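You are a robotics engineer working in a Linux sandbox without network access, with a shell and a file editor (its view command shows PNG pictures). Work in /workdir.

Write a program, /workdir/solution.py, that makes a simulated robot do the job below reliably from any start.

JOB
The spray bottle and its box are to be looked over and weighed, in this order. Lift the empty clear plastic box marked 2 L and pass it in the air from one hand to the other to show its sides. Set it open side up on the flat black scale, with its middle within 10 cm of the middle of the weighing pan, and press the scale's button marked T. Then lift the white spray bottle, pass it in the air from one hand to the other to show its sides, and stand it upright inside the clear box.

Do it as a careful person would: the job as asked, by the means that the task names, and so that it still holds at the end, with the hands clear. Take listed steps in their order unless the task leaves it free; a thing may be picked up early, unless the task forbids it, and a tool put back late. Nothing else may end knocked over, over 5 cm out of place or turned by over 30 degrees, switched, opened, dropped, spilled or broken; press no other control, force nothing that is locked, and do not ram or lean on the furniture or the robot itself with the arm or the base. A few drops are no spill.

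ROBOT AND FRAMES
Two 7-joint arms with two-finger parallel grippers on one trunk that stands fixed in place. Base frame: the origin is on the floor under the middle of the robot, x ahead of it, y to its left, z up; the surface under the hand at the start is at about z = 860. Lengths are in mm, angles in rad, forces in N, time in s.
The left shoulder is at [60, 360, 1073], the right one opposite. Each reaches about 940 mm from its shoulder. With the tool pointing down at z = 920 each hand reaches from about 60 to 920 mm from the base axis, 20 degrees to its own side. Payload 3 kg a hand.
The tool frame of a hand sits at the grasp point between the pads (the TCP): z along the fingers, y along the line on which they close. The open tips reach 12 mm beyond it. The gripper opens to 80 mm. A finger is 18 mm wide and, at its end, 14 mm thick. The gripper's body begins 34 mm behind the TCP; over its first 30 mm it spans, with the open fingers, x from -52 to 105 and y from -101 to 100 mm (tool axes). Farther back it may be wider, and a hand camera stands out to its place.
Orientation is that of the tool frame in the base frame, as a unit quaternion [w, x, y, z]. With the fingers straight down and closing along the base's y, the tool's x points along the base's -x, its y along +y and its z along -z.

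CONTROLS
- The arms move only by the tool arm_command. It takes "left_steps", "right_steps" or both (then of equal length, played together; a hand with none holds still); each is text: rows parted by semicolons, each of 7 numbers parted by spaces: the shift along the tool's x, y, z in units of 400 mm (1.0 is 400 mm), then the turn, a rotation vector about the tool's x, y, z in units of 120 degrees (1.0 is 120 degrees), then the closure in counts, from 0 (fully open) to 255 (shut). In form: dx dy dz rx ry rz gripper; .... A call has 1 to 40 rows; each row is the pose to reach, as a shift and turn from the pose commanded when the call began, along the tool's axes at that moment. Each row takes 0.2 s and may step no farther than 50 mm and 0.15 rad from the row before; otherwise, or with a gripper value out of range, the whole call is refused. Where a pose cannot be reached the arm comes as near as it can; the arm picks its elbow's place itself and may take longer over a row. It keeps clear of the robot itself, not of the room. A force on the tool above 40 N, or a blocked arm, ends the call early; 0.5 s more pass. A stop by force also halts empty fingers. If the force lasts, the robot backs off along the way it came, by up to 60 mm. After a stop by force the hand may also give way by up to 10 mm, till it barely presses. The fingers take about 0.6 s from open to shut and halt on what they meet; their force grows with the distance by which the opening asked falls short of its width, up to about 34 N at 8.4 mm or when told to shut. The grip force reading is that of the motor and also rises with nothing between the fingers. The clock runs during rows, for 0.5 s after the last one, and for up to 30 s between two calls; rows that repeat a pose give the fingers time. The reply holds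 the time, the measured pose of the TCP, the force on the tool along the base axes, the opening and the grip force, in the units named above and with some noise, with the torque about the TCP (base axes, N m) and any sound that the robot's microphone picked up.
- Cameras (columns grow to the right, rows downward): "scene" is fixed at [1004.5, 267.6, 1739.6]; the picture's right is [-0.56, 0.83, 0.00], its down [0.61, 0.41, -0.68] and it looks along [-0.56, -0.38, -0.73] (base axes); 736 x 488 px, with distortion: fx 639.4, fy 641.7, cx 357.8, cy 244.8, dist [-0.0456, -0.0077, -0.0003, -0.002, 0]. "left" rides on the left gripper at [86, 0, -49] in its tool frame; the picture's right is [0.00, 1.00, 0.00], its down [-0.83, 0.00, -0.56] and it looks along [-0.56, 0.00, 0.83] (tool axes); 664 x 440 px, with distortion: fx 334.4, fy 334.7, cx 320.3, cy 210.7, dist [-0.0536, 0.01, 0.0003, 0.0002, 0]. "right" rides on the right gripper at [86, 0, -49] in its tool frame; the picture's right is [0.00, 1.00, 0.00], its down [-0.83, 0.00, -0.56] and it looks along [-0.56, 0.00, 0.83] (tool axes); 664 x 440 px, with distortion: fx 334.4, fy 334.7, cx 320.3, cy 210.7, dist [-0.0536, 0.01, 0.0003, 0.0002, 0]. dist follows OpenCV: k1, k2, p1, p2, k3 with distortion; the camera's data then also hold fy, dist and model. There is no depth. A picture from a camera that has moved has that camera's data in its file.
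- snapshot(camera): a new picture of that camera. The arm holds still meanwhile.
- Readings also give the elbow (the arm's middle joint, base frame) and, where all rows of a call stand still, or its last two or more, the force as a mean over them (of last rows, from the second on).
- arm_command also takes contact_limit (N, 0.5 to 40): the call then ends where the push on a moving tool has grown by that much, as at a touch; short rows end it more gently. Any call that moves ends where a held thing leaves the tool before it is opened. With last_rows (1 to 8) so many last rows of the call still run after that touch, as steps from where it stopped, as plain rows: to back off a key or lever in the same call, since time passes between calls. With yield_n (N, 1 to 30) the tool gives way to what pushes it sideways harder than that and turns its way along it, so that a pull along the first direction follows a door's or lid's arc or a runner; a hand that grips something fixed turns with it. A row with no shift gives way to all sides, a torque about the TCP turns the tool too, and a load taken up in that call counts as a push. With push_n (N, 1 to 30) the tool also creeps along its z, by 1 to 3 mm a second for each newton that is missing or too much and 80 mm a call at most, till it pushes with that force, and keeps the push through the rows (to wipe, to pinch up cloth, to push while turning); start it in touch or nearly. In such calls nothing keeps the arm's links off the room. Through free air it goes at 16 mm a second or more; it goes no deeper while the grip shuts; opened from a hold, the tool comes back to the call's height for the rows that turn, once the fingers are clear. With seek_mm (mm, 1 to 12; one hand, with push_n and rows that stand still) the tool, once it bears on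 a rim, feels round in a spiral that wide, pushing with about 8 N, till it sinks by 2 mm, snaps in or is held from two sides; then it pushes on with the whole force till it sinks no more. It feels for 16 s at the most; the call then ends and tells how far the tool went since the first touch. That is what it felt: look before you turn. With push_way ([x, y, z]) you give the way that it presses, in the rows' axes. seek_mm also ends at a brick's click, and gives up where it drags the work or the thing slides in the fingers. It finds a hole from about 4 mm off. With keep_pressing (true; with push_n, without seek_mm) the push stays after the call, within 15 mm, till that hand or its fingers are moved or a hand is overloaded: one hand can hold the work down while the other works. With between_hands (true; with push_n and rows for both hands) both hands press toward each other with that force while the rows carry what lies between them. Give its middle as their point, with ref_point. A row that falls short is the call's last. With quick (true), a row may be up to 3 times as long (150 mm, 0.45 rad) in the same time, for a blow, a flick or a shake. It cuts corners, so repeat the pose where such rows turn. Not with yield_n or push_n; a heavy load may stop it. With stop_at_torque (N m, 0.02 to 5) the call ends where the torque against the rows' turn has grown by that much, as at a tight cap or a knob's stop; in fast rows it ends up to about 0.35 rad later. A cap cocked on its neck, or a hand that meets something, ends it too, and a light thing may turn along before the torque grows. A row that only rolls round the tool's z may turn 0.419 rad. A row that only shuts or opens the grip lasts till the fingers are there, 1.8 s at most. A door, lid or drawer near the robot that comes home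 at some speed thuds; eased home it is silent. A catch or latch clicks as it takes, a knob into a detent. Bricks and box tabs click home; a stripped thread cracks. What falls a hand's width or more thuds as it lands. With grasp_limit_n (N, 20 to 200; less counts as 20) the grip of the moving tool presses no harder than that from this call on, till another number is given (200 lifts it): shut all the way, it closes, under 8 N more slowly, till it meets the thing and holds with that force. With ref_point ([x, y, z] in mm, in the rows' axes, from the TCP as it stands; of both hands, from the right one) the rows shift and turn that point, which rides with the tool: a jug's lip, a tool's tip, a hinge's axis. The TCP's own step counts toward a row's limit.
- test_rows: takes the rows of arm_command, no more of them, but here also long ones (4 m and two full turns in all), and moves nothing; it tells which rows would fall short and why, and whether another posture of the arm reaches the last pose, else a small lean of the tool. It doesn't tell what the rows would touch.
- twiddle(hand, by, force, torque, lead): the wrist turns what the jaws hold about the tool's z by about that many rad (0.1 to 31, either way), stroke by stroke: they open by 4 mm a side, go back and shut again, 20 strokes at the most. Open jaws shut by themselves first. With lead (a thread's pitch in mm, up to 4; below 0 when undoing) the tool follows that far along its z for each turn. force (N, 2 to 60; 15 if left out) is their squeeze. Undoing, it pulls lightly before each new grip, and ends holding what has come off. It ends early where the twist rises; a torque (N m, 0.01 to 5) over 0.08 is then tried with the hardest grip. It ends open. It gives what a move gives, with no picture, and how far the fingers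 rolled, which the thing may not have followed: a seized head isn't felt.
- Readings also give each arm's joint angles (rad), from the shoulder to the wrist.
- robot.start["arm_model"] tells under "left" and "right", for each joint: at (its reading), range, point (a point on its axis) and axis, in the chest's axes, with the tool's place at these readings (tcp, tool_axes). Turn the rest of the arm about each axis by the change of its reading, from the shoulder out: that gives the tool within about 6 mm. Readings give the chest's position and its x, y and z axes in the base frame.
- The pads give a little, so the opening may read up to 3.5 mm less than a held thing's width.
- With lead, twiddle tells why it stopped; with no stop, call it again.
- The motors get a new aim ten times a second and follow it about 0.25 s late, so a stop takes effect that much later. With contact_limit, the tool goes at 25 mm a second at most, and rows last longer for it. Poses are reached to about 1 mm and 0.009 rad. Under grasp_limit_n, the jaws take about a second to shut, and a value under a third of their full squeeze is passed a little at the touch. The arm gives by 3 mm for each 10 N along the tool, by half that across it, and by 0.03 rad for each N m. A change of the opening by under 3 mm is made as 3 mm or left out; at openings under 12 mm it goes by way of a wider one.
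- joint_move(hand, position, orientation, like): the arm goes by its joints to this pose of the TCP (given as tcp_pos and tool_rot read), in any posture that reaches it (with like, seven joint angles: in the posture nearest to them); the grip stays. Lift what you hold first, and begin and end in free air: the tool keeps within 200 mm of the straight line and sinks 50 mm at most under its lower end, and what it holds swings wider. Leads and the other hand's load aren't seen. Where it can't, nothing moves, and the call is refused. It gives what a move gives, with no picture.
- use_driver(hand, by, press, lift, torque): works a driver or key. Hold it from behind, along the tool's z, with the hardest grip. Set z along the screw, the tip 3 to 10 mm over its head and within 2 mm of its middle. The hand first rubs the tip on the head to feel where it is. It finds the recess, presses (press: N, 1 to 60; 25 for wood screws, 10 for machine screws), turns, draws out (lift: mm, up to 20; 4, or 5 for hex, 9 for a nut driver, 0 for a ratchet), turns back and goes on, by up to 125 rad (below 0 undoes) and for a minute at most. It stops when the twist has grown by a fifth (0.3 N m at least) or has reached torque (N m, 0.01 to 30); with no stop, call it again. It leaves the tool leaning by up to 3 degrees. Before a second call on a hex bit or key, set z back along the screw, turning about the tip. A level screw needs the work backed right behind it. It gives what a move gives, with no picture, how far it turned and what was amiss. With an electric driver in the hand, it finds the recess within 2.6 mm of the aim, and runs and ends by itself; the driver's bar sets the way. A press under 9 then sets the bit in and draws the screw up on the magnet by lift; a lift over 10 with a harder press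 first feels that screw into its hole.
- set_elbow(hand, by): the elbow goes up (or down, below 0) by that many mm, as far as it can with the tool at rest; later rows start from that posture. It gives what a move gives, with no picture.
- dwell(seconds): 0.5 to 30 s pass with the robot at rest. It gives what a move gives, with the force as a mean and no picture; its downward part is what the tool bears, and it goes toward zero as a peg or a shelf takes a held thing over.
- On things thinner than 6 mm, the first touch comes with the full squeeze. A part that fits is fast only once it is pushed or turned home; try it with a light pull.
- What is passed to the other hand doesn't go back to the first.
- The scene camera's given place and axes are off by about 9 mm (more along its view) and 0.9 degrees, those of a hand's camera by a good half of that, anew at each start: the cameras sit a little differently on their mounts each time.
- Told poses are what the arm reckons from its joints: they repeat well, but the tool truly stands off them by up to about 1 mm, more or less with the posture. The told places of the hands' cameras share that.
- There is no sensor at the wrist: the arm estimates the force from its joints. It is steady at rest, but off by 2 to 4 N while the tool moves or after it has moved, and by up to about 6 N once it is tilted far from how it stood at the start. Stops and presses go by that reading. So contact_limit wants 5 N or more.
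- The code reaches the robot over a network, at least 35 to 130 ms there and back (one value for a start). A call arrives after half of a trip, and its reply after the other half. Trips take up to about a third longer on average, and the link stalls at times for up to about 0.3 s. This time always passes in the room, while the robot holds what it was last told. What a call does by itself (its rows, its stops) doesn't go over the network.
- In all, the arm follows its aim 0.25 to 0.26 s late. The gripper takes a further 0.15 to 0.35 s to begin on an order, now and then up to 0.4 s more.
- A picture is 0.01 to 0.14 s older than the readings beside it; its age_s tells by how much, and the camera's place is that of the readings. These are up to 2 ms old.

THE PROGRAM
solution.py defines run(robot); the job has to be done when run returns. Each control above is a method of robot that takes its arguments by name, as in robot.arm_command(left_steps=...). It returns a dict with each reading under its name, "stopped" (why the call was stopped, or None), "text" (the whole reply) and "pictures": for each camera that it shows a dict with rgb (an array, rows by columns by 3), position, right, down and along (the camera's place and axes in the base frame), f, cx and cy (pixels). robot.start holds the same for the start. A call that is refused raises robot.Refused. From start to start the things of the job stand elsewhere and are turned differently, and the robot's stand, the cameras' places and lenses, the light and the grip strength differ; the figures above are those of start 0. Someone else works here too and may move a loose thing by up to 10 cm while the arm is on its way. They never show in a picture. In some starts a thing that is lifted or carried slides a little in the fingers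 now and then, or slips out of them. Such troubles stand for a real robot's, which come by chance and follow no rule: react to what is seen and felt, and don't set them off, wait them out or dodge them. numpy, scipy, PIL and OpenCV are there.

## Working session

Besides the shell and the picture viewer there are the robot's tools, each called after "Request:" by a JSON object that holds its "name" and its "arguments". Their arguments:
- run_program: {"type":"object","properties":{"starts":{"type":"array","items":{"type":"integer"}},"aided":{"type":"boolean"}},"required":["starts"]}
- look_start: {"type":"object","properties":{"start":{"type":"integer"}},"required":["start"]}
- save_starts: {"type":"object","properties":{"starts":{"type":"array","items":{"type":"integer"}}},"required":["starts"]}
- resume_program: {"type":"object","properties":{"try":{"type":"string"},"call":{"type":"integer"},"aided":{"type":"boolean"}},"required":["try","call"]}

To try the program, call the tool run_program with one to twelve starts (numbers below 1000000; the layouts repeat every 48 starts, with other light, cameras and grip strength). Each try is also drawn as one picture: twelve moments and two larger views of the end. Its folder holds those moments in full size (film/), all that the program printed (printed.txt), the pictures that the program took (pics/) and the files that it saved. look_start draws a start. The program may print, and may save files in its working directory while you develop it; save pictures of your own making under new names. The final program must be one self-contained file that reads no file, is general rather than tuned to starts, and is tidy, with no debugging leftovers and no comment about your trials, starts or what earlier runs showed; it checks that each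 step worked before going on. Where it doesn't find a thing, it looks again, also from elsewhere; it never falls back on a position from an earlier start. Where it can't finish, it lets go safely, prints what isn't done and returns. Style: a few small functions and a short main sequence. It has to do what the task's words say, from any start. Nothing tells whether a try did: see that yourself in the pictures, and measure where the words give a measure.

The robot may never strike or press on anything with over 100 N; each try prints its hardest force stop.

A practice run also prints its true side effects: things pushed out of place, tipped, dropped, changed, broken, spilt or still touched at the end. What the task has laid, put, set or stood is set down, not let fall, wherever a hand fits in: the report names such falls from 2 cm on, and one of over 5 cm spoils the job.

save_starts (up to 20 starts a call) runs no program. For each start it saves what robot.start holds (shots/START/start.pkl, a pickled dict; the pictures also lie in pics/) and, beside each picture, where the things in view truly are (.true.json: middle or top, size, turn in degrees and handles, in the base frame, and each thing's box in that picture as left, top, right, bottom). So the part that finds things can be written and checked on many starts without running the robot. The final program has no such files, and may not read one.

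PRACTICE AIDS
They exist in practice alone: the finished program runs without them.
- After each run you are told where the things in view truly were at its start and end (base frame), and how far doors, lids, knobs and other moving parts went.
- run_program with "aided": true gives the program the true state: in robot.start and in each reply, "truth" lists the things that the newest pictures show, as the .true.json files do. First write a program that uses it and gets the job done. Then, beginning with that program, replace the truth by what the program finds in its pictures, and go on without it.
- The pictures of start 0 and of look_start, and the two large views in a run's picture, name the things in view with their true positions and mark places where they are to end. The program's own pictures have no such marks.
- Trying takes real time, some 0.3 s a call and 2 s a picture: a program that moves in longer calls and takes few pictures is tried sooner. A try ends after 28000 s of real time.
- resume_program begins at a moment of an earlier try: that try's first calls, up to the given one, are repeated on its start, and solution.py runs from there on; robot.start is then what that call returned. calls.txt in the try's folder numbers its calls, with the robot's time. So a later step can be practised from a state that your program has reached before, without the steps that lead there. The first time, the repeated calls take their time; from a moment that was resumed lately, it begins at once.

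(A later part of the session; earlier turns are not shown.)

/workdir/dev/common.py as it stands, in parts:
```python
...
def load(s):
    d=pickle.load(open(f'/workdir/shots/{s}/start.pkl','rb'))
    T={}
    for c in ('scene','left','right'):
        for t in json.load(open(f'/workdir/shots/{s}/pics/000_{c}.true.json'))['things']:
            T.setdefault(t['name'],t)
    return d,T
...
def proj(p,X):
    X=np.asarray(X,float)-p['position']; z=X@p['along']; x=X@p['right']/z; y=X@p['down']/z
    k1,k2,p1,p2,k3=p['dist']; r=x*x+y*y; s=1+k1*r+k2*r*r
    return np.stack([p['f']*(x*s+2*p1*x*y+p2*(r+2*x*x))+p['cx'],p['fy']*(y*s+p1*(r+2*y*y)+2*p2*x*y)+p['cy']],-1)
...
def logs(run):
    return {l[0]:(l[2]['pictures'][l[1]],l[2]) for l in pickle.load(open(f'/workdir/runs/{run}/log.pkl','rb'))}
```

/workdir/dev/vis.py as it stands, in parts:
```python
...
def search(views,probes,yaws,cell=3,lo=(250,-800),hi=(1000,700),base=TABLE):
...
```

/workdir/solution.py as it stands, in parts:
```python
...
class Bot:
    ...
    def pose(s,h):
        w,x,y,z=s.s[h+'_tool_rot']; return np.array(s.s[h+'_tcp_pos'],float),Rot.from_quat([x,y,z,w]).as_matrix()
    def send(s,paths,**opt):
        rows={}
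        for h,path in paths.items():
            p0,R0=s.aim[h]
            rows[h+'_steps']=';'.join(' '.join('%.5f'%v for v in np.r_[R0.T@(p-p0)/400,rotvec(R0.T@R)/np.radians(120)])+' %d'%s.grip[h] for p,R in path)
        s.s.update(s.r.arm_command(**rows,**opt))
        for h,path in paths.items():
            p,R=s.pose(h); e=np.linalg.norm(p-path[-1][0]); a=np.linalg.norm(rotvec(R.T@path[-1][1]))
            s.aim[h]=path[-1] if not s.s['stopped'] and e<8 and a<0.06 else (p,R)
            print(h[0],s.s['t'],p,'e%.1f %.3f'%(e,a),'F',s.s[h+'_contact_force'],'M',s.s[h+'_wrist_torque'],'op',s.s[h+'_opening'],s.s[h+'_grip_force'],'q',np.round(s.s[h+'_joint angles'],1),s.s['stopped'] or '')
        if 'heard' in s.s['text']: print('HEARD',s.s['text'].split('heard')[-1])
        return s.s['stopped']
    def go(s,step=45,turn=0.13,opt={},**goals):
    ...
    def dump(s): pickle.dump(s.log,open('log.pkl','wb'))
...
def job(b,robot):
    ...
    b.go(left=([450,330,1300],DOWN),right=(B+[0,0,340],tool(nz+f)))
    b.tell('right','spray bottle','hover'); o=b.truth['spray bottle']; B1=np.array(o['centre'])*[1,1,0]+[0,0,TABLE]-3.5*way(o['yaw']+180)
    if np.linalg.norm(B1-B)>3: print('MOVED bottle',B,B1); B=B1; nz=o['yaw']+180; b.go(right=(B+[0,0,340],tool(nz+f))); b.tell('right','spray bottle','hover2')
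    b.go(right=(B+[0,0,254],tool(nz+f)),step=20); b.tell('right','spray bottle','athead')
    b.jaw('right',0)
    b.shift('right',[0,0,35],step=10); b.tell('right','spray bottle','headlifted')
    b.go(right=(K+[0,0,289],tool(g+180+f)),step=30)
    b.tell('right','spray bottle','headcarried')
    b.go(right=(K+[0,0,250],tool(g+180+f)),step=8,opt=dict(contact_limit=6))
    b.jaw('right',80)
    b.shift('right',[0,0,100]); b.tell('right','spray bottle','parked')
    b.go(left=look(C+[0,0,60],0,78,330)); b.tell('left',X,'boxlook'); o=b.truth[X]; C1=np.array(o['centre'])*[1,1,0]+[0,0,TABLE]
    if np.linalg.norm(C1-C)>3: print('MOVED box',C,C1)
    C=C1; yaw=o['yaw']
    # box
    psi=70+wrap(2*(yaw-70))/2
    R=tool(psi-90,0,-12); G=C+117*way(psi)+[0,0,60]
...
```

```bash
cd /workdir && for s in 1 2 3 4 5 6 7 8 9 10 29 42; do for t in stood; do grep -B2 "TRUTH $t" runs/009_start$s/printed.txt | head -2 | cut -c1-215 | sed -E 's/q \[[^]]*\]//; s/M \[[^]]*\]//' | awk -v s=$s '{print s": "$0}' | cut -c1-130; done; done; for s in 1 2 3; do grep -E "stopped" runs/009_start$s/printed.txt | sed -E 's/q \[[^]]*\]//; s/M \[[^]]*\]//'| cut -c1-110; done; grep -c stopped runs/009_start*/printed.txt
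```

```text
1: l 125.2 [ 761.1  -39.9 1153.8] e2.3 0.006 F [-3.1, 1.5, 0.4]  op 24.0 34.2  
1: l 127.2 [ 760.5  -40.1 1138.3] e10.4 0.007 F [-6.7, 1.0, 3.0]  op 24.0 34.1  stopped in row 6 (left hand): the force on the too
2: l 121.6 [ 759.5  -91.3 1157. ] e3.0 0.010 F [3.0, -1.8, 2.7]  op 24.1 31.1  
2: l 123.5 [ 760.2  -91.8 1143. ] e15.2 0.007 F [2.9, -2.7, 3.9]  op 24.1 31.0  stopped in row 6 (left hand): the force on the too
3: l 121.4 [ 711.1  -89.8 1154.5] e1.6 0.006 F [-2.3, -0.3, -0.7]  op 24.0 29.3  
3: l 123.6 [ 711.1  -88.4 1135.3] e7.4 0.009 F [-4.6, 1.3, 1.0]  op 24.0 30.0  stopped in row 6 (left hand): the force on the tool
4: l 125.0 [ 813.5  -88.4 1153.2] e3.5 0.008 F [-0.5, -2.2, -2.1]  op 24.1 29.8  
4: l 126.8 [ 812.1  -88.6 1140.6] e12.6 0.004 F [0.8, -3.7, 1.6]  op 24.1 30.0  stopped in row 5 (left hand): the force on the too
5: l 132.8 [ 762.9  -89.9 1156.6] e1.5 0.008 F [1.9, 0.0, -3.0]  op 24.0 39.2  
5: l 134.8 [ 761.7  -90.3 1137.5] e9.5 0.009 F [3.9, -1.4, 3.2]  op 24.0 38.6  
6: l 130.8 [ 711.9  -89.5 1154.1] e1.9 0.006 F [-3.0, -1.0, -2.3]  op 23.9 41.0  
6: l 133.0 [ 711.4  -89.5 1137.2] e9.2 0.004 F [-2.1, -0.2, -1.8]  op 23.9 40.9  stopped in row 6 (left hand): the force on the to
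7: l 127.5 [ 712.3  -89.1 1153.6] e2.5 0.007 F [-1.3, 0.8, 0.1]  op 24.1 37.6  
7: l 129.6 [ 711.6  -88.5 1135.2] e7.3 0.002 F [-2.0, 1.1, 2.5]  op 24.1 38.6  stopped in row 6 (left hand): the force on the tool
8: l 124.3 [ 761.3  -39.8 1155.1] e1.0 0.006 F [-3.1, -2.9, -0.4]  op 23.9 24.9  
8: l 126.4 [ 761.8  -39.5 1135.7] e7.7 0.007 F [-2.9, -0.9, 1.3]  op 23.9 24.7  stopped in row 6 (left hand): the force on the too
9: l 122.6 [ 810.5  -90.8 1154.3] e2.4 0.007 F [-1.6, 0.7, -2.1]  op 24.1 20.5  
9: l 124.8 [ 809.8  -90.1 1135.9] e8.1 0.003 F [-1.1, 0.2, -0.9]  op 24.1 19.9  stopped in row 6 (left hand): the force on the too
10: l 121.5 [ 711.4  -89.8 1156.8] e0.9 0.005 F [1.1, -2.4, -1.4]  op 23.9 41.8  
10: l 123.6 [ 711.3  -90.1 1137.2] e9.2 0.010 F [1.0, -3.9, 0.5]  op 23.9 41.8  stopped in row 6 (left hand): the force on the too
29: l 131.8 [ 810.5 -140.4 1154.7] e1.9 0.008 F [-3.3, 2.5, -1.3]  op 24.1 39.0  
29: l 133.6 [ 810.8 -140.7 1146.7] e18.8 0.007 F [-0.6, 0.2, 1.1]  op 24.1 38.8  stopped in row 5 (left hand): the force on the to
42: l 130.6 [ 813.3 -138.5 1152.4] e4.1 0.010 F [1.4, 0.5, -2.2]  op 24.0 38.8  
42: l 132.7 [ 812.9 -137.7 1136. ] e8.3 0.009 F [3.1, -1.3, -0.6]  op 24.0 38.9  stopped in row 6 (left hand): the force on the to
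r 25.7 [ 523.4 -500.3 1114.2] e4.2 0.004 F [0.5, -0.9, -3.4]  op 24.0 34.1  stopped in row 7 (right hand): the
r 66.4 [ 749.7 -139.6  936.1] e6.3 0.008 F [2.3, -0.7, 1.2]  op 3.0 33.5  stopped in row 8 (right hand): the f
r 78.9 [ 683.3 -151.1  893.4] e6.6 0.006 F [0.5, -0.4, 2.6]  op 0.0 26.4  stopped in row 9 (right hand): the f
stopped in row 9 (right hand): the force on the tool changed by as much as was asked; the commanded pose now l
l 127.2 [ 760.5  -40.1 1138.3] e10.4 0.007 F [-6.7, 1.0, 3.0]  op 24.0 34.1  stopped in row 6 (left hand): the
r 24.5 [ 524.4 -550.2 1113.8] e4.1 0.004 F [0.4, 1.7, -4.5]  op 24.1 31.0  stopped in row 7 (right hand): the 
r 64.7 [ 750.1 -190.2  939.5] e9.5 0.013 F [-1.3, -0.4, 1.3]  op 3.3 30.5  stopped in row 8 (right hand): the 
r 76.9 [ 682.4 -202.   893. ] e6.3 0.013 F [1.1, 1.5, 0.6]  op 0.0 21.2  stopped in row 9 (right hand): the fo
stopped in row 9 (right hand): the force on the tool changed by as much as was asked; the commanded pose now l
l 123.5 [ 760.2  -91.8 1143. ] e15.2 0.007 F [2.9, -2.7, 3.9]  op 24.1 31.0  stopped in row 6 (left hand): the
r 24.2 [ 473.3 -550.1 1113.7] e3.7 0.004 F [-1.1, 0.1, -4.6]  op 24.0 29.6  stopped in row 7 (right hand): the
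r 64.5 [ 701.3 -190.9  938.8] e8.8 0.017 F [-0.7, -1.0, 3.4]  op 3.3 30.2  stopped in row 8 (right hand): the 
r 76.9 [ 632.7 -201.9  892.8] e6.1 0.016 F [1.6, 1.5, 4.4]  op 0.0 24.2  stopped in row 9 (right hand): the fo
stopped in row 9 (right hand): the force on the tool changed by as much as was asked; the commanded pose now l
l 123.6 [ 711.1  -88.4 1135.3] e7.4 0.009 F [-4.6, 1.3, 1.0]  op 24.0 30.0  stopped in row 6 (left hand): the 
runs/009_start1/printed.txt:5
runs/009_start10/printed.txt:5
runs/009_start2/printed.txt:5
runs/009_start29/printed.txt:5
runs/009_start3/printed.txt:5
runs/009_start4/printed.txt:5
runs/009_start42/printed.txt:5
runs/009_start5/printed.txt:3
runs/009_start6/printed.txt:5
runs/009_start7/printed.txt:5
runs/009_start8/printed.txt:5
runs/009_start9/printed.txt:5
```

```bash
cd /workdir
cat > dev/main.py <<'E'
"""Pass the clear box from hand to hand, tare it on the scale, then pass the spray bottle and stand it in the box.

Poses are 4x4 matrices in the base frame, lengths are in mm and headings in degrees.
"""
from collections import namedtuple
from itertools import combinations

import cv2
import numpy as np
from numpy.linalg import inv, norm
from scipy.ndimage import gaussian_filter1d
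from scipy.optimize import least_squares
from scipy.spatial.transform import Rotation

HANDS = ("left", "right")
OTHER = {"left": "right", "right": "left"}
SIDE = {"left": 1, "right": -1}
TABLE = 860.0
TRAVEL = 1270.0         # height at which a hand clears everything on the table
PAN, BOX_FLOOR = 18, 4  # heights over the foot of the scale and of the box
REACH = 60              # pixels searched on either side of an expected edge
SEEN = 0.33             # edge support from which an outline counts as found


class Trouble(Exception):
    """A step did not work out and has to be tried again."""


# ---------------------------------------------------------------- geometry

def frame(point=(0, 0, 0), turn=(0, 0, 0)):
    """Pose from a point and a rotation vector."""
    pose = np.eye(4)
    pose[:3, :3], pose[:3, 3] = Rotation.from_rotvec(np.radians(turn)).as_matrix(), point
    return pose


def level(point, yaw=0):
    return frame(point, (0, 0, yaw))


def tool(point, yaw=0, lean=0, roll=0):
    """Hand pose with the fingers down, then leaning toward the heading yaw and rolled sideways."""
    return level(point, yaw) @ frame(turn=(0, -lean, 0)) @ frame(turn=(roll, 0, 0)) @ frame(turn=(0, 180, 0))


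def place(pose, points):
    return np.asarray(points, float) @ pose[:3, :3].T + pose[:3, 3]


def raised(pose, by):
    return frame((0, 0, by)) @ pose


def backed(pose, by):
    return pose @ frame((0, 0, -by))


def turn_of(pose):
    return np.degrees(Rotation.from_matrix(pose[:3, :3]).as_rotvec())


def heading(vector):
    return np.degrees(np.arctan2(vector[1], vector[0]))


def wrap(angle):
    return (angle + 180) % 360 - 180


def near(a, b, mm, degrees):
    return norm(a[:3, 3] - b[:3, 3]) < mm and norm(turn_of(inv(a) @ b)) < degrees


def facing(box, yaw):
    """Of the two equal poses of the box, the one whose long axis points nearer to yaw."""
    return box if abs(wrap(heading(box[:, 0]) - yaw)) <= 90 else box @ level((0, 0, 0), 180)


def viewpoint(point, yaw, pitch, distance):
    """Hand pose whose camera looks at a point along the heading yaw, pitched down."""
    return tool(point, yaw, 56 - pitch) @ frame((0.56 * distance - 86, 0, 49 - 0.83 * distance))


def wrist(hand, pose):
    """Heading of a hand pose, unwrapped about the middle of the wrist's range, and its offset from that middle."""
    middle = heading(pose[:2, 3] - (60, 360 * SIDE[hand])) - 45 * SIDE[hand]
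    offset = wrap(heading(pose[:, 1]) - 90 - middle)
    return middle + offset, offset


def between(hand, a, b, share):
    """Pose on the way from a to b, turning the way round that the wrist allows."""
    u, v = wrist(hand, a)[0], wrist(hand, b)[0]
    lean_a, lean_b = inv(level(a[:3, 3], u)) @ a, inv(level(b[:3, 3], v)) @ b
    point = a[:3, 3] + (b[:3, 3] - a[:3, 3]) * share
    return level(point, u + (v - u) * share) @ lean_a @ frame(turn=turn_of(inv(lean_a) @ lean_b) * share)


# ---------------------------------------------------------------- the things

def slab(half_x, half_y, radius, heights, x=0, y=0):
    """Corners of a rounded rectangle at each of the heights."""
    arc = np.radians(np.concatenate([np.linspace(a, a + 90, 5) for a in (0, 90, 180, 270)]))
    signs = np.repeat([(1, 1), (-1, 1), (-1, -1), (1, -1)], 5, axis=0)
    outline = signs * (half_x - radius, half_y - radius) + radius * np.c_[np.cos(arc), np.sin(arc)] + (x, y)
    return np.vstack([np.c_[outline, np.full(20, z)] for z in heights])


def prism(profile, half_y):
    return np.array([(x, y, z) for x, z in profile for y in (-half_y, half_y)], float)


def ring(half_x, half_y, radius, height, x=0):
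    """Evenly spaced points round a rounded rectangle."""
    corners = slab(half_x, half_y, radius, [height, height], x)[:21]
    along = np.r_[0, np.cumsum(norm(np.diff(corners, axis=0), axis=1))]
    return np.column_stack([np.interp(np.arange(0, along[-1], 14), along, c) for c in corners.T])


# Weights on the logarithms of red, green and blue by which a part stands out from what is round it.
PALE, TEAL, DARK, LIGHT = (-0.5, 0, 1.5), (-1, 0.5, 0.5), (-1, 0, 0), (0, 1, 0)

# parts: convex pieces with their colours. probes: (cue, points at one height, weight) for the coarse search.
Thing = namedtuple("Thing", "name parts probes yaws")
BOX = Thing("box", [(slab(124.5, 84.5, 45, [82]), PALE)],
            [("pale", ring(121, 81, 42, 82), 1), ("pale", ring(128, 88, 48, 82), -1)], range(0, 180, 4))
SCALE = Thing("scale",  # the origin lies under the middle of the pan
              [(slab(109.5, 83.5, 20, [PAN], -19.5), DARK), (slab(12.5, 30.3, 1, [PAN], -103.5), LIGHT)],
              [("dark", ring(105.5, 79.5, 16, PAN, -19.5), 1), ("dark", ring(113.5, 87.5, 24, PAN, -19.5), -1),
               ("dark", ring(9, 27, 2, PAN, -103.5), -0.5)], range(0, 360, 4))
BOTTLE = Thing("bottle",  # x points along the nozzle
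               [(np.vstack([slab(52, 29, 28, [3, 95]), slab(46, 26, 25, [118]), slab(18, 16, 16, [170])]), PALE),
                (slab(14, 14, 14, [170, 207]), PALE), (slab(16, 16, 16, [207, 226]), TEAL),
                (prism([(-35, 238), (-30, 257), (-22, 265), (45, 269), (47, 249), (15, 238), (-15, 236)], 11), PALE),
                (prism([(-35, 238), (-37, 228), (-33, 225), (-15, 236)], 11), PALE),
                (slab(6, 7.5, 2, [252, 267], 53), TEAL)],
               [("teal", [(0, 0, 216)], 0.6), ("teal", [(53, 0, 260)], 0.6), ("teal", [(41, 0, 225)], 0.2),
                ("white", [(x, 0, 258) for x in (-20, 0, 20, 38)], 0.4), ("white", [(0, 0, 185)], 0.1),
                ("white", [(-20, 0, 135), (20, 0, 135)], 0.2)], range(0, 360, 8))
BUTTON = (-104, -55, 21)

# pose: the hand in the thing's frame. widths: the openings that a good hold gives.
Grasp = namedtuple("Grasp", "thing pose widths")
BOX_END = Grasp(BOX, tool((117, 0, 60), -90, 0, -12), (1.2, 24))
BOX_SIDE = Grasp(BOX, tool((-35, 70, 60), 0, 0, -12), (1.2, 24))
HEAD_TOP = [Grasp(BOTTLE, tool((0, 0, 254), yaw), (19, 29)) for yaw in (0, 180)]
HEAD_BACK = Grasp(BOTTLE, tool((-17, 0, 252), 0, 70), (19, 29))
BODY = Grasp(BOTTLE, tool((20, 0, 100), 180, 70), (47, 63))


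# ---------------------------------------------------------------- seeing

def sample(image, pixels, mode=cv2.INTER_LINEAR):
    return cv2.remap(image, np.float32(pixels), None, mode)


def table_grid(cell, height=TABLE):
    return np.stack(np.meshgrid(np.arange(250, 1020, cell), np.arange(-820, 700, cell), [height], indexing="ij"), -1)[:, :, 0]


class View:
    """A picture of a hand camera, with the hand's own fingers masked out."""

    def __init__(self, hand, picture, tcp, opening, mount):
        self.hand, self.tcp, self.opening, self.told = hand, tcp, opening, np.eye(4)
        self.told[:3] = np.column_stack([picture[key] for key in ("right", "down", "along", "position")])
        self.lens = (picture["f"], picture["fy"]), (picture["cx"], picture["cy"]), picture["dist"]
        self.log = cv2.GaussianBlur(np.log(np.float32(picture["rgb"]) + 20), (0, 0), 0.8)
        self.seat(mount)

    def seat(self, mount):
        """Apply the correction for how the camera sits on its mount."""
        self.pose, self.clear = self.told @ mount, np.ones(self.log.shape[:2], np.float32)
        finger = np.vstack([slab(11, 10, 1, [14], y=self.opening / 2 + 8), slab(13, 24, 1, [-34], y=self.opening / 2 + 22)])
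        for side in (1, -1):
            cv2.fillConvexPoly(self.clear, cv2.convexHull(np.int32(self.project(place(self.tcp, finger * (1, side, 1))))), 0)

    def project(self, points):
        focal, centre, dist = self.lens
        local = place(inv(self.pose), points)
        flat = np.clip(local[..., :2] / np.maximum(local[..., 2:], 1e-3), -1.6, 1.6)
        r2 = (flat ** 2).sum(-1, keepdims=True)
        return np.float32(flat * (1 + dist[0] * r2 + dist[1] * r2 ** 2) * focal + centre)

    def cue(self, name):
        """Map of a colour, or of the inner (+) and outer (-) sides of pale or dark edges."""
        red, green, blue = self.log.transpose(2, 0, 1)
        if name == "teal":
            found = np.clip(np.minimum(green - red, blue - red + 0.1) * 5 - 0.75, 0, 1) * (abs(blue - green) < 0.35)
        elif name == "white":
            found = np.clip((blue - red + 0.35) * 6, 0, 1) * np.clip((red - 4.3) * 3, 0, 1) - 0.3
        else:
            shade = self.log @ np.float32(PALE if name == "pale" else DARK)
            found = np.tanh((shade - cv2.GaussianBlur(shade, (0, 0), 5)) * 12)
        return np.float32(found * self.clear)


def table_texture(view, grid):
    """The table top as if seen from straight above, and where the view covers it."""
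    pixels = view.project(grid)
    grey = sample(view.log.mean(2), pixels)
    covered = cv2.erode(np.uint8(sample(view.clear, pixels) > 0.99), np.ones((41, 41), np.uint8))
    return cv2.GaussianBlur(grey, (0, 0), 0.7) - cv2.GaussianBlur(grey, (0, 0), 6), covered


def matches(first, second):
    """Pairs of cells at which two table textures show the same mark."""
    shared = np.pad((first[1] & second[1])[45:-45, 45:-45], 45)
    corners = cv2.goodFeaturesToTrack(np.clip(first[0], -0.1, 0.1), 250, 0.002, 14, mask=shared, blockSize=9)
    pairs = []
    for col, row in [] if corners is None else np.int32(corners[:, 0]):
        patch, area = first[0][row - 14:row + 15, col - 14:col + 15], second[0][row - 44:row + 45, col - 44:col + 45]
        score = cv2.matchTemplate(area, patch, cv2.TM_CCOEFF_NORMED)
        i, j = np.unravel_index(score.argmax(), score.shape)
        if score[i, j] > 0.7 and 0 < i < 60 and 0 < j < 60:
            fine = [(c - a) / (4 * b - 2 * a - 2 * c + 1e-9) for a, b, c in (score[i - 1:i + 2, j], score[i, j - 1:j + 2])]
            pairs.append([(row, col, 0), (row + i - 30 + fine[0], col + j - 30 + fine[1], 0)])
    return np.reshape(pairs, (-1, 2, 3))


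def calibrate(views):
    """Mount corrections of both cameras that make all views agree about the marks on the table."""
    grid = table_grid(1)
    textures = {view: table_texture(view, grid) for view in views}
    pairs = []
    for both in combinations(views, 2):
        marks = matches(*map(textures.get, both)) + grid[0, 0]
        pairs.append([(view, place(inv(view.pose), marks[:, k])) for k, view in enumerate(both)])

    def mounts(x):
        return {hand: frame(part[:3], part[3:]) for hand, part in zip(HANDS, x.reshape(2, 6))}

    def misses(x):
        out, mount = [x / np.tile([12, 12, 12, 1, 1, 1], 2)], mounts(x)
        for pair in pairs:
            spots, slopes = [], []
            for view, rays in pair:
                camera = view.told @ mount[view.hand]
                rays = rays @ camera[:3, :3].T
                slopes.append((rays[:, 0] + 1j * rays[:, 1]) / rays[:, 2])
                spots.append(complex(*camera[:2, 3]) + slopes[-1] * (TABLE - camera[2, 3]))
            # A mark above the table misses only along the parallax, so its miss across it still counts.
            miss = (spots[0] - spots[1]) * np.exp(-1j * np.angle(slopes[0] - slopes[1]))
            out += [miss.real, miss.imag]
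        return np.concatenate(out)

    x = np.zeros(12)
    for scale, loss in ((6, "cauchy"), (3, "cauchy"), (1.5, "cauchy"), (0.7, "arctan")):
        x = least_squares(misses, x, loss=loss, f_scale=scale).x
    if np.mean(abs(misses(x)) < 0.5) < 0.2:
        raise Trouble("the cameras disagree about the table")
    return mounts(x)


def candidates(views, thing, height, cell=3):
    """The likeliest poses of a thing that stands at the given height."""
    cues = {name: [view.cue(name) for view in views] for name in {probe[0] for probe in thing.probes}}
    layers = []
    for name, points, weight in thing.probes:
        grid = table_grid(cell, height + points[0][2])
        layer = sum(sample(cue, view.project(grid)) for view, cue in zip(views, cues[name]))
        layers += [(layer * weight / len(points), point) for point in points]
    peaks = []
    for yaw in thing.yaws:
        turn = level((0, 0, 0), yaw)
        score = sum(np.roll(layer, -np.int32(np.round(place(turn, point)[:2] / cell)), (0, 1)) for layer, point in layers)
        peaks.append((score.max(), level((*grid.reshape(-1, 3)[score.argmax(), :2], height), yaw)))
    poses = []
    for _, pose in sorted(peaks, key=lambda peak: -peak[0]):
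        if not any(near(pose, other, 20, 14) for other in poses):
            poses.append(pose)
    return poses[:4]


def edges(view, parts, pose):
    """For points on the visible outline: how they shift with the pose, and the edge strength along their normals."""
    labels, rows = np.zeros_like(view.clear), []
    far_first = sorted(parts, key=lambda p: (p[1] != DARK, -norm(place(pose, p[0].mean(0)) - view.pose[:3, 3])))
    for label, (corners, colour) in enumerate(far_first, 1):
        pixels = view.project(place(pose, corners))
        hull = cv2.convexHull(pixels, returnPoints=False)[:, 0]
        cv2.fillConvexPoly(labels, np.int32(np.round(pixels[hull])), label)
        for a, b in zip(hull, np.roll(hull, -1)):
            du, dv = pixels[b] - pixels[a]
            length = np.hypot(du, dv)
            count = int(length / (3 if colour == TEAL else 6) + 0.6)
            rows += [(*corners[a] + (corners[b] - corners[a]) * (i + 0.5) / count, dv / length, -du / length, label, *colour)
                     for i in range(count)]
    if not rows:
        return np.zeros((0, 6)), np.zeros((0, 2 * REACH + 1))
    points, normals, label, colour = np.split(np.array(rows), [3, 5, 6], axis=1)
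    pixels = view.project(place(pose, points))
    lines = pixels[:, None] + normals[:, None] * np.arange(-REACH - 1, REACH + 2)[:, None]
    inner, outer = sample(labels, lines[:, [REACH - 1, REACH + 3]], cv2.INTER_NEAREST).T
    clear = sample(view.clear, lines) > 0.99
    visible = (inner == label[:, 0]) & ((outer == 0) | (colour != PALE).any(1)) & clear[:, REACH + 1]
    shade = (sample(view.log, lines) * colour[:, None]).sum(2)
    strength = np.tanh(8 * np.maximum(shade[:, :-2] - shade[:, 2:], 0)) * clear[:, :-2] * clear[:, 2:]
    shifts = [((view.project(place(pose @ frame(d[:3], d[3:]), points)) - pixels) * normals).sum(1) for d in np.eye(6)]
    return np.column_stack(shifts)[visible], strength[visible]


def fit(views, thing, pose, spread=(9, 9, 0, 0, 0, 8), about=None):
    """Lay a thing's outline on the edges in the views; gives its pose, the edge support and the number of points.

    spread is how far it may have shifted along and turned about the axes of the frame about.
    """
    about = pose if about is None else about
    own = inv(about) @ pose
    parts = [(place(own, corners), colour) for corners, colour in thing.parts]
    random, spread = np.random.default_rng(0), np.add(spread, 1e-4)
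    scatter, moved = np.diag(spread ** 2), np.zeros(6)
    for blur in (7, 6, 5, 4, 3, 2.5, 2, 1.5, 1, 1, 1):
        shifts, strength = map(np.vstack, zip(*(edges(view, parts, about) for view in views)))
        if len(shifts) < 50:
            return pose, 0, 0
        soft = gaussian_filter1d(strength, blur) * max(1, blur / 1.5)
        tries = random.multivariate_normal(np.zeros(6), scatter, 1500)
        columns = np.clip(np.int32(np.round(tries @ shifts.T)) + REACH, 0, 2 * REACH)
        score = soft[np.arange(len(soft)), columns].mean(1) - 0.003 * (((moved + tries) / spread) ** 2).sum(1)
        best = tries[np.argsort(-score)[:50]]
        step = best.mean(0)
        scatter, moved = 1.8 * np.cov(best.T) + np.outer(step, step) / 2, moved + step
        about = about @ frame(step[:3], step[3:])
    on, *beside = (strength[:, REACH + k - 2:REACH + k + 3].max(1).mean() for k in (0, -24, -16, -9, 9, 16, 24))
    return about @ own, on - np.mean(beside), len(shifts)


def detect(views, thing, heights):
    """The pose of a standing thing anywhere in the views, or None."""
    fits = [fit(views, thing, pose) for height in heights for pose in candidates(views, thing, height)]
    pose, support, count = max(fits, key=lambda f: (f[1] - 0.25) * f[2] ** 0.5)
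    return pose if support > SEEN + 0.07 and count > 100 else None


def bare_spot(views, wish):
    """The place near the wished one where the table is most evenly coloured."""
    disc = np.vstack([ring(r, r, r, 0) for r in range(10, 100, 15)])

    def clutter(spot):
        seen = [(view, view.project(spot + disc[None])) for view in views]
        spreads = [np.std(sample(view.log, pixels) @ PALE) for view, pixels in seen if sample(view.clear, pixels).all()]
        return min(spreads, default=0.3) + norm(spot - wish) / 500

    return min((wish + (x, y, 0) for x in (-40, 0, 40) for y in (-80, -40, 0, 40, 80)), key=clutter)


def shows_weight(view, scale):
    """Whether the display has a figure in its first place, which is blank at zero."""
    face = np.array([[(x, y, PAN) for y in range(-25, 26)] for x in range(-112, -94)])
    shade = sample(view.log, view.project(place(scale, face)))[..., 1]
    return np.percentile(shade, 80) - np.percentile(shade[:, -7:], 15) > 0.15


# ---------------------------------------------------------------- moving

class Rig:
    """The robot, with what is known about the things and the job."""

    def __init__(self, robot):
        self.robot, self.state = robot, dict(robot.start)
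        self.aim = {hand: self.tcp(hand) for hand in HANDS}
        self.closure = dict.fromkeys(HANDS, 0)
        self.mount = dict.fromkeys(HANDS, np.eye(4))
        self.held = {}  # hand -> Grasp
        self.at = {}    # name -> pose, for the things and for the bottle's waiting place
        self.done = set()

    def tcp(self, hand):
        pose = frame(self.state[hand + "_tcp_pos"])
        pose[:3, :3] = Rotation.from_quat(np.roll(self.state[hand + "_tool_rot"], -1)).as_matrix()
        return pose

    def carried(self, hand):
        return self.tcp(hand) @ inv(self.held[hand].pose)

    def view(self, hand):
        picture = self.robot.snapshot(camera=hand)["pictures"][hand]
        return View(hand, picture, self.tcp(hand), self.state[hand + "_opening"], self.mount[hand])

    def send(self, paths, **options):
        """Play hand poses as rows; tells whether they ran to their end."""
        for hand, path in paths.items():
            steps = [inv(self.aim[hand]) @ pose for pose in path]
            rows = [np.r_[step[:3, 3] / 400, turn_of(step) / 120] for step in steps]
            options[hand + "_steps"] = ";".join(" ".join(f"{v:.5f}" for v in row) + f" {self.closure[hand]}" for row in rows)
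        self.state.update(self.robot.arm_command(**options))
        for hand, path in paths.items():
            arrived = not self.state["stopped"] and near(self.tcp(hand), path[-1], 8, 3.5)
            self.aim[hand] = path[-1] if arrived else self.tcp(hand)
        for hand, grasp in list(self.held.items()):
            if self.state[hand + "_opening"] < grasp.widths[0] * 0.7:
                del self.held[hand]
                raise Trouble(f"the {grasp.thing.name} slipped out of the {hand} hand")
        return not self.state["stopped"]

    def move(self, goals, step=40, exact=(), **options):
        """Take hands to poses in eased rows. The exact hands have to arrive; only a contact limit may stop the move."""
        size = 0
        for hand, goal in goals.items():
            way = [between(hand, self.aim[hand], goal, share) for share in np.linspace(0, 1, 9)]
            for part in (inv(a) @ b for a, b in zip(way, way[1:])):
                size = max(size, 8 * norm(part[:3, 3]) / step, 8 * norm(turn_of(part)) / 7.3)
        count = int(np.ceil(size)) + 4
        pace = np.minimum(np.minimum(np.arange(1, count + 1), np.arange(count, 0, -1)), 3)
        shares = np.cumsum(pace) / pace.sum()
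        paths = {hand: [between(hand, self.aim[hand], goal, share) for share in shares] for hand, goal in goals.items()}
        free = all(self.send({hand: path[k:k + 22] for hand, path in paths.items()}, **options) for k in range(0, count, 22))
        if not free and "contact_limit" not in options:
            raise Trouble(self.state["stopped"])
        for hand in exact:
            if not near(self.tcp(hand), goals[hand], 9, 4):
                raise Trouble(f"the {hand} hand did not get to its place")

    def jaws(self, hand, opening):
        if opening:
            self.held.pop(hand, None)
        self.closure[hand] = round(255 * (1 - opening / 80))
        self.send({hand: [self.aim[hand]] * 4})

    def close_on(self, hand, grasp, pose):
        """Go gently from just behind a grasp onto the thing at this pose and take hold of it."""
        self.move({hand: pose @ grasp.pose}, 15, [hand], contact_limit=14)
        self.jaws(hand, 0)
        if not grasp.widths[0] < self.state[hand + "_opening"] < grasp.widths[1]:
            raise Trouble(f"the {hand} hand missed the {grasp.thing.name}")
        self.held[hand] = grasp

    def carry(self, hand, pose, step=28, others=(), **options):
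        """Take what the hand holds to a pose."""
        goals = {hand: pose @ self.held[hand].pose, **dict(others)}
        self.move(goals, step, [] if options else [hand], **options)

    def let_go(self, hand, opening=80):
        self.jaws(hand, opening)
        self.move({hand: raised(backed(self.aim[hand], 110), 10)}, 25)

    def rise(self, hand):
        if self.aim[hand][2, 3] < TRAVEL - 60:
            self.move({hand: raised(self.aim[hand], TRAVEL - self.aim[hand][2, 3])})

    def rest(self, hand):
        self.rise(hand)
        self.closure[hand] = 0
        self.move({hand: tool((440, 370 * SIDE[hand], TRAVEL + 30))})

    def withdraw(self):
        """Bring the empty hands away from whatever they are at."""
        for hand in set(HANDS) - set(self.held):
            if self.aim[hand][2, 3] < TRAVEL - 5 and self.closure[hand] or self.aim[hand][2, 3] < TRAVEL - 60:
                self.let_go(hand)
            self.rest(hand)


# ---------------------------------------------------------------- skills

STATIONS = [((480, 330, 1260), -50, -12), ((470, 230, 1310), 0, -18), ((520, 210, 1230), 45, -12),
            ((560, 480, 1330), -20, -15), ((600, 180, 1340), -30, -5), ((400, 260, 1360), 15, -25)]


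def look_round(rig, stations):
    """Views of the empty hands from stations over the table, mirrored for the right hand."""
    hands, views = [hand for hand in HANDS if hand not in rig.held], []
    for hand in hands:
        rig.rise(hand)
    for (x, y, z), yaw, lean in stations:
        rig.move({hand: tool((x, y * SIDE[hand], z), yaw * SIDE[hand], lean) for hand in hands})
        views += [rig.view(hand) for hand in hands]
    return views


def find(rig, thing, views=(), heights=(TABLE,)):
    """Find a standing thing in the given views, or else by looking round."""
    for stations in (None, STATIONS[:3], STATIONS[3:]):
        views = look_round(rig, stations) if stations else views
        pose = detect(views, thing, heights) if views else None
        if pose is not None:
            rig.at[thing.name] = pose
            return pose
    raise Trouble(f"the {thing.name} is not to be seen standing anywhere")


def still_there(rig, thing, views):
    """Whether the views show a thing where it was last known; if so, its pose is refined."""
    known = rig.at[thing.name]
    pose, support, _ = fit(views, thing, known)
    if support > SEEN and near(pose, known, 14, 10):
        rig.at[thing.name] = pose
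        return True
    return False


def check_hold(rig, hand):
    """Measure with the other hand's camera how the thing sits in the fingers now."""
    grasp, views = rig.held[hand], [rig.view(OTHER[hand])]
    spreads = ((5, 2, 5, 2, 3, 2), (12, 3, 12, 3, 10, 3))
    pose, support, _ = max((fit(views, grasp.thing, rig.carried(hand), s, rig.tcp(hand)) for s in spreads), key=lambda f: f[1])
    if support < SEEN:
        raise Trouble(f"the {grasp.thing.name} is not to be seen in the {hand} hand")
    rig.held[hand] = grasp._replace(pose=inv(pose) @ rig.tcp(hand))
    return views


def hold_at(rig, hand, pose, watch):
    """Hold the thing at a pose, as seen by the other hand from the viewpoint watch, however it has slid."""
    for _ in range(3):
        rig.carry(hand, pose, others={OTHER[hand]: watch})
        views = check_hold(rig, hand)
        if near(rig.carried(hand), pose, 10, 3.5):
            break
    return views


def pick(rig, hand, choose, watch=None):
    """Lift a thing by the grasp that choose gives for its place, looking again on the way in case it is moved."""
    for _ in range(4):
        grasp, pose = choose()
        name, watcher = grasp.thing.name, OTHER[hand] if watch else hand
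        rig.at[name], close_by = pose, backed(pose @ grasp.pose, 110)
        rig.rise(hand)
        for stage in (raised(close_by, TRAVEL - close_by[2, 3]), close_by):
            rig.move({hand: stage, **({watcher: watch(pose)} if watch else {})})
            views = [rig.view(watcher)]
            if not still_there(rig, grasp.thing, views):
                find(rig, grasp.thing, heights=(TABLE, TABLE + PAN) if grasp.thing is BOX else (TABLE,))
                break
        else:
            rig.close_on(hand, grasp, rig.at[name])
            rig.carry(hand, raised(rig.at[name], 40), 12)
            return
    raise Trouble(f"the {name} keeps being elsewhere than it was seen")


def hand_over(rig, giver, grasp, pose, watch):
    """Pass the thing in the air; the taker has it once the giver's fingers are open."""
    taker = OTHER[giver]
    rig.carry(giver, raised(rig.carried(giver), max(0, pose[2, 3] - rig.carried(giver)[2, 3])), 20)
    hold_at(rig, giver, pose, watch)
    rig.move({taker: backed(rig.carried(giver) @ grasp.pose, 90)}, exact=[taker])
    rig.close_on(taker, grasp, rig.carried(giver))
    rig.let_go(giver)


def set_down(rig, hand, pose, opening=80):
    """Lower the thing until it bears on what is under it, and let go."""
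    name = rig.held[hand].thing.name
    for limit in (6, 9):
        rig.carry(hand, raised(pose, -12), 6, contact_limit=limit)
        if rig.carried(hand)[2, 3] < pose[2, 3] + 6:
            rig.at[name] = pose
            return rig.let_go(hand, opening)
    rig.carry(hand, raised(pose, 50), 15)
    raise Trouble(f"something is in the way under the {name}")


def shift_bottle(rig, hand, goal):
    """Unless it stands about there, move the bottle by its head to the goal on the table."""
    def choose():
        def cost(grasp):
            (start, off_start), (end, off_end) = (wrist(hand, p @ grasp.pose) for p in (rig.at["bottle"], goal))
            return abs(end - start) + 1000 * (max(abs(off_start), abs(off_end)) > 150)
        return min(HEAD_TOP, key=cost), rig.at["bottle"]

    if hand not in rig.held:
        if near(rig.at["bottle"], goal, 110, 25):
            return
        pick(rig, hand, choose)
    gaps = norm(np.linspace(rig.carried(hand)[:2, 3], goal[:2, 3]) - rig.at["box"][:2, 3], axis=1)
    height = 110 if gaps.min() < min(200, gaps[0] - 5) else 40
    rig.carry(hand, raised(rig.carried(hand), max(0, TABLE + height - rig.carried(hand)[2, 3])), 20)
    rig.carry(hand, raised(goal, height))
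    rig.carry(hand, raised(goal, 25), 20)
    set_down(rig, hand, goal)
    if not still_there(rig, BOTTLE, [rig.view(hand)]):
        find(rig, BOTTLE)


# ---------------------------------------------------------------- the job

def meeting(rig, y, yaw, height=100):
    """A pose over the bare strip of table in front of the scale, where the hands meet."""
    return level((rig.at["scale"][0, 3] - 290, y, TABLE + height), yaw)


def box_place(rig):
    """The box's pose on the pan: aslant, so that the button stays free and the left hand reaches in lengthwise."""
    return rig.at["scale"] @ level((5, 28, PAN), 125)


def survey(rig):
    """find the scale, the box and the bottle"""
    rig.mount = dict.fromkeys(HANDS, np.eye(4))
    views = look_round(rig, STATIONS[:4])
    rig.mount = calibrate(views)
    for view in views:
        view.seat(rig.mount[view.hand])
    for thing in (SCALE, BOX, BOTTLE):
        find(rig, thing, views)
    rig.at["wait"] = level(bare_spot(views, rig.at["scale"][:3, 3] - (260, 400, 0)), 250)


def clear_way(rig):
    """stand the bottle out of the way to the scale"""
    shift_bottle(rig, "right", rig.at["wait"])
    rig.rest("right")


def pass_box(rig):
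    """pass the box from the left hand to the right"""
    if "right" in rig.held:
        return
    if "left" not in rig.held:
        pick(rig, "left", lambda: (BOX_END, facing(rig.at["box"], 70)))
    pose = meeting(rig, 30, 90)
    hand_over(rig, "left", BOX_SIDE, pose, viewpoint(place(pose, (-10, 0, 82)), 90, 62, 270))


def set_box(rig):
    """set the box on the scale"""
    if "right" not in rig.held:
        pick(rig, "right", lambda: (BOX_SIDE, facing(rig.at["box"], 100)))
    rig.rise("left")
    watch = viewpoint(place(rig.at["scale"], (0, 10, 80)), -70, 58, 370)
    rig.move({"left": watch})
    if not still_there(rig, SCALE, [rig.view("left")]):
        find(rig, SCALE)
    hold_at(rig, "right", raised(box_place(rig), 50), watch)
    set_down(rig, "right", box_place(rig), 60)
    rig.rise("right")
    check_box(rig, [rig.view("left")])
    rig.rest("left")


def check_box(rig, views):
    """The box has to be at its place on the pan, or it is set and tared anew."""
    if not still_there(rig, BOX, views):
        find(rig, BOX, views, (TABLE + PAN, TABLE))
    rig.at["box"] = facing(rig.at["box"], heading(box_place(rig)[:, 0]))
    if not near(rig.at["box"], box_place(rig), 25, 12):
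        rig.done -= {set_box, press_tare}
        raise Trouble("the box is not at its place on the scale")


def press_tare(rig):
    """press T"""
    def on_button(height):
        return rig.at["scale"] @ tool(np.add(BUTTON, (0, 0, height)), 35, 14) @ frame((-9, 0, -12))

    def display():
        rig.move({"right": backed(on_button(0), 115)})
        view = rig.view("right")
        if not still_there(rig, SCALE, [view]):
            find(rig, SCALE)
            rig.done.discard(set_box)
            raise Trouble("the scale was not where it had been")
        return shows_weight(view, rig.at["scale"])

    rig.closure["right"] = 255
    weighed = display()
    for limit in (8, 14, 24):
        rig.move({"right": on_button(15)}, 25, ["right"], contact_limit=14)
        rig.move({"right": on_button(-8 - limit / 3)}, 4, contact_limit=limit)
        clicked = "click" in rig.state["text"]
        if not display() and (clicked or weighed):
            return rig.rest("right")
    raise Trouble("the scale did not go to zero")


def pass_bottle(rig):
    """pass the bottle from the right hand to the left"""
    if "left" in rig.held:
        return
    if "right" not in rig.held or rig.held["right"].widths != BODY.widths:
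        shift_bottle(rig, "right", rig.at["wait"])
        pick(rig, "right", lambda: (BODY, rig.at["bottle"]), lambda pose: viewpoint(place(pose, (0, 0, 130)), -80, 42, 520))
    pose = meeting(rig, -80, 270)
    rig.rest("left")
    hand_over(rig, "right", HEAD_BACK, pose, viewpoint(place(pose, (0, 0, 160)), -140, 35, 320))
    rig.rest("right")


def stand_bottle(rig):
    """stand the bottle in the box"""
    if "left" not in rig.held or rig.held["left"].pose[2, 2] < -0.8:
        shift_bottle(rig, "left", meeting(rig, -80, 270, 0))
        pick(rig, "left", lambda: (HEAD_BACK, rig.at["bottle"]), lambda pose: viewpoint(place(pose, (0, 0, 130)), 70, 45, 420))
    watch = viewpoint(place(rig.at["scale"], (0, 30, 190)), 48, 42, 400)
    rig.carry("left", meeting(rig, -80, 270, 140), others={"right": watch})
    check_box(rig, [rig.view("right")])
    spot = rig.at["box"] @ level((22, 0, BOX_FLOOR), 190)
    check_box(rig, hold_at(rig, "left", raised(spot, 115), watch))
    spot = rig.at["box"] @ level((22, 0, BOX_FLOOR), 190)
    hold_at(rig, "left", raised(spot, 30), watch)
    set_down(rig, "left", spot)
    if not still_there(rig, BOTTLE, [rig.view("right")]):
        raise Trouble("the bottle is not to be seen upright in the box")


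JOB = (survey, clear_way, pass_box, set_box, press_tare, pass_bottle, stand_bottle)


def give_up(rig):
    """Set down what is held and say what is left undone."""
    try:
        for hand, grasp in list(rig.held.items()):
            spot = meeting(rig, 30, 90, 0) if grasp.thing is BOX else meeting(rig, -80, 270, 0)
            rig.carry(hand, raised(spot, max(40, rig.carried(hand)[2, 3] - TABLE)))
            set_down(rig, hand, spot)
        rig.withdraw()
    except (Trouble, rig.robot.Refused) as why:
        print("Could not clear the hands:", why)
    print("Not done:", "; ".join(step.__doc__ for step in JOB if step not in rig.done))


def run(robot):
    rig, troubles, unsettled = Rig(robot), 0, False
    while len(rig.done) < len(JOB):
        step = next(step for step in JOB if step not in rig.done)
        try:
            if unsettled:
                rig.withdraw()
            step(rig)
            rig.done.add(step)
            unsettled = False
        except (Trouble, robot.Refused) as why:
            print(f"Trouble while trying to {step.__doc__}: {why}")
            troubles, unsettled = troubles + 1, True
            if troubles == 8:
                return give_up(rig)
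    print("Done: the bottle stands in the tared box on the scale.")
E
cat > dev/wrap.py <<'E'


# ======== dev wrapper (not part of the final program)
import pickle as _pk, time as _tm
_LOG=[]; _TR={}; _ST={'step':''}
_NAMES={'box':'finished parts box','bottle':'spray bottle','scale':'bench scale pan'}
def _f(T): return '(%.0f %.0f %.0f y%.0f t%.1f)'%(*T[:3,3],heading(T[:,0]),np.degrees(np.arccos(min(1,abs(T[2,2])))))
def _true(name):
    t=_TR.get(_NAMES[name])
    if not t: return ''
    if name=='scale': return 'true %s'%t['top']
    return 'true %s y%s t%s'%(t['centre'],t['yaw'],t['tilt'])
def _centre(name,T): return place(T,{'box':(0,0,41),'bottle':(3.5,0,135),'scale':(0,0,18)}[name])
_send0,_fit0,_cal0,_run0,_det0=Rig.send,fit,calibrate,run,detect
def _send(s,paths,**o):
    try: return _send0(s,paths,**o)
    finally:
        st=s.state
        for h,p in paths.items():
            d=inv(p[-1])@s.tcp(h)
            print(' ',h[0],st['t'],np.round(st[h+'_tcp_pos']).astype(int),'e%.0f/%.1f'%(norm(d[:3,3]),norm(turn_of(d))),'Fz',st[h+'_contact_force'][2],'op',st[h+'_opening'],'q',' '.join('%.1f'%q for q in st[h+'_joint angles']),o.get('contact_limit',''),(st['stopped'] or '').replace('the force on the tool changed by as much as was asked','TOUCH').split('; the commanded')[0])
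        if 'heard' in st['text']: print('  HEARD',st['text'].split('heard')[-1][:80])
Rig.send=_send
def _view(s,hand):
    r=s.robot.snapshot(camera=hand); pic=r['pictures'][hand]
    _TR.clear(); _TR.update({t['name']:t for t in r.get('truth',[])})
    v=View(hand,pic,s.tcp(hand),s.state[hand+'_opening'],s.mount[hand]); v.n=len(_LOG)
    _LOG.append(dict(hand=hand,pic=pic,tcp=s.tcp(hand),opening=s.state[hand+'_opening'],mount=s.mount[hand],truth=dict(_TR),step=_ST['step'],fits=[]))
    return v
Rig.view=_view
def fit(views,thing,pose,*a,**k):
    T,q,n=_fit0(views,thing,pose,*a,**k)
    for v in views: _LOG[v.n]['fits'].append((thing.name,pose,T,q,n,a))
    if not _ST.get('quiet'):
        t=_TR.get(_NAMES[thing.name]); e=''
        if t: e='ERR %s'%np.round(_centre(thing.name,T)-t.get('centre',t.get('top')),1)
        print('FIT v%d'%views[-1].n,thing.name,_f(pose),'->',_f(T),'q%.2f n%d'%(q,n),_true(thing.name),e)
    return T,q,n
def detect(views,thing,heights):
    _ST['quiet']=1; T=_det0(views,thing,heights); _ST['quiet']=0
    print('DETECT v%d'%views[-1].n,thing.name,None if T is None else _f(T),['%.2f/%d'%f[3:5] for f in _LOG[views[-1].n]['fits'] if f[0]==thing.name],_true(thing.name))
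    return T
def calibrate(views):
    m=_cal0(views); print('CAL',[np.round(np.r_[m[h][:3,3],turn_of(m[h])],1).tolist() for h in HANDS])
    for v in views: _LOG[v.n]['mount']=m[v.hand]
    return m
def _named(f):
    def g(rig): _ST['step']=f.__name__; print('STEP',f.__name__); return f(rig)
    g.__doc__=f.__doc__; return g
JOB=tuple(_named(f) for f in JOB); survey,clear_way,pass_box,set_box,press_tare,pass_bottle,stand_bottle=JOB[:7]
def run(robot):
    try: _run0(robot)
    finally: _pk.dump(_LOG,open('log.pkl','wb')); print(' '*3000)
E
cat > dev/build.py <<'E'
import sys
s=open('/workdir/dev/main.py').read()
if len(sys.argv)>1: s+=open('/workdir/dev/wrap.py').read()
open('/workdir/solution.py','w').write(s)
E
cat > dev/t7.py <<'E'
import sys,time; sys.path.insert(0,'/workdir/dev')
import pickle, numpy as np, main as m
from common import load
CAL=pickle.load(open('/workdir/out/cal.pkl','rb'))
np.set_printoptions(suppress=True,precision=1,linewidth=200)
for s in (1,2,3,4,5,6,7,8,9,10,29,42):
    vs=[]; t0=time.time()
    for tag,c,r in pickle.load(open(f'/workdir/runs/009_start{s}/log.pkl','rb'))[:6]:
        T=m.frame(r[c+'_tcp_pos']); T[:3,:3]=m.Rotation.from_quat(np.roll(r[c+'_tool_rot'],-1)).as_matrix()
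        vs.append(m.View(c,r['pictures'][c],T,80,np.eye(4)))
    M=m.calibrate(vs); e=np.concatenate([np.r_[M[h][:3,3],m.turn_of(M[h])] for h in m.HANDS])-CAL[s]
    for v in vs: v.seat(M[v.hand])
    TR=load(s)[1]; out=[]
    for th,n,c in ((m.SCALE,'bench scale pan',(0,0,18)),(m.BOX,'finished parts box',(0,0,41)),(m.BOTTLE,'spray bottle',(3.5,0,135))):
        T=m.detect(vs,th,(860.,)); out.append(None if T is None else (m.place(T,c)-TR[n].get('centre',TR[n].get('top')))[:2])
        if th is m.SCALE: w=T[:3,3]-(260,400,0); out.append((m.bare_spot(vs,w)-w)[:2])
    print(s,abs(e.reshape(4,3)).max(1),*out,'%.0fs'%(time.time()-t0))
E
python3 dev/t7.py
```

```text
1 [0.4 0.  0.5 0.1] [-1.6  1.2] [0. 0.] [-0.4 -0.3] [0.5 0.1] 7s
2 [1.3 0.1 0.4 0. ] [-1.3  1.7] [0. 0.] [-0.8  0.7] [0.5 0.2] 7s
3 [0.5 0.  0.6 0.1] [-0.1  0.8] [0. 0.] [-0.6 -0.6] [-0.5  0.6] 7s
4 [0.5 0.1 1.  0.1] [-0.1  2.1] [0. 0.] [-0.3 -1. ] [1.8 1.1] 7s
5 [0.5 0.1 0.9 0.1] [0.4 1.2] [0. 0.] [ 1.  -0.1] [1.4 0.9] 6s
6 [0.6 0.  1.  0.1] [-2.3  1.3] [0. 0.] [-0.2  1.2] [-0.6  2. ] 7s
7 [1.2 0.1 1.2 0.1] [ 0.3 -0.1] [0. 0.] [-0.6 -1.6] [ 0.5 -2. ] 7s
8 [0.7 0.1 0.6 0.1] [-0.1  0.3] [0. 0.] [-0.7 -0.6] [-0.3 -0.5] 8s
9 [1.2 0.1 0.7 0.1] [-2.7  0.5] [0. 0.] [-1.7 -0.9] [-0.  -1.3] 9s
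10 [1.4 0.1 0.7 0.1] [-0.5 -2.5] [0. 0.] [-1.2 -2. ] [-1.2 -2.7] 8s
29 [0.7 0.1 0.4 0. ] [-1.8 -0.5] [0. 0.] [-0.9 -0.9] [-1.6 -0. ] 8s
42 [0.2 0.  0.9 0. ] [-1.  1.] [0. 0.] [-1.8 -1.1] [-0.5 -0.6] 8s
```

```bash
cd /workdir && python3 dev/build.py dev && python3 -c "import solution"
```

```text
(no output)
```

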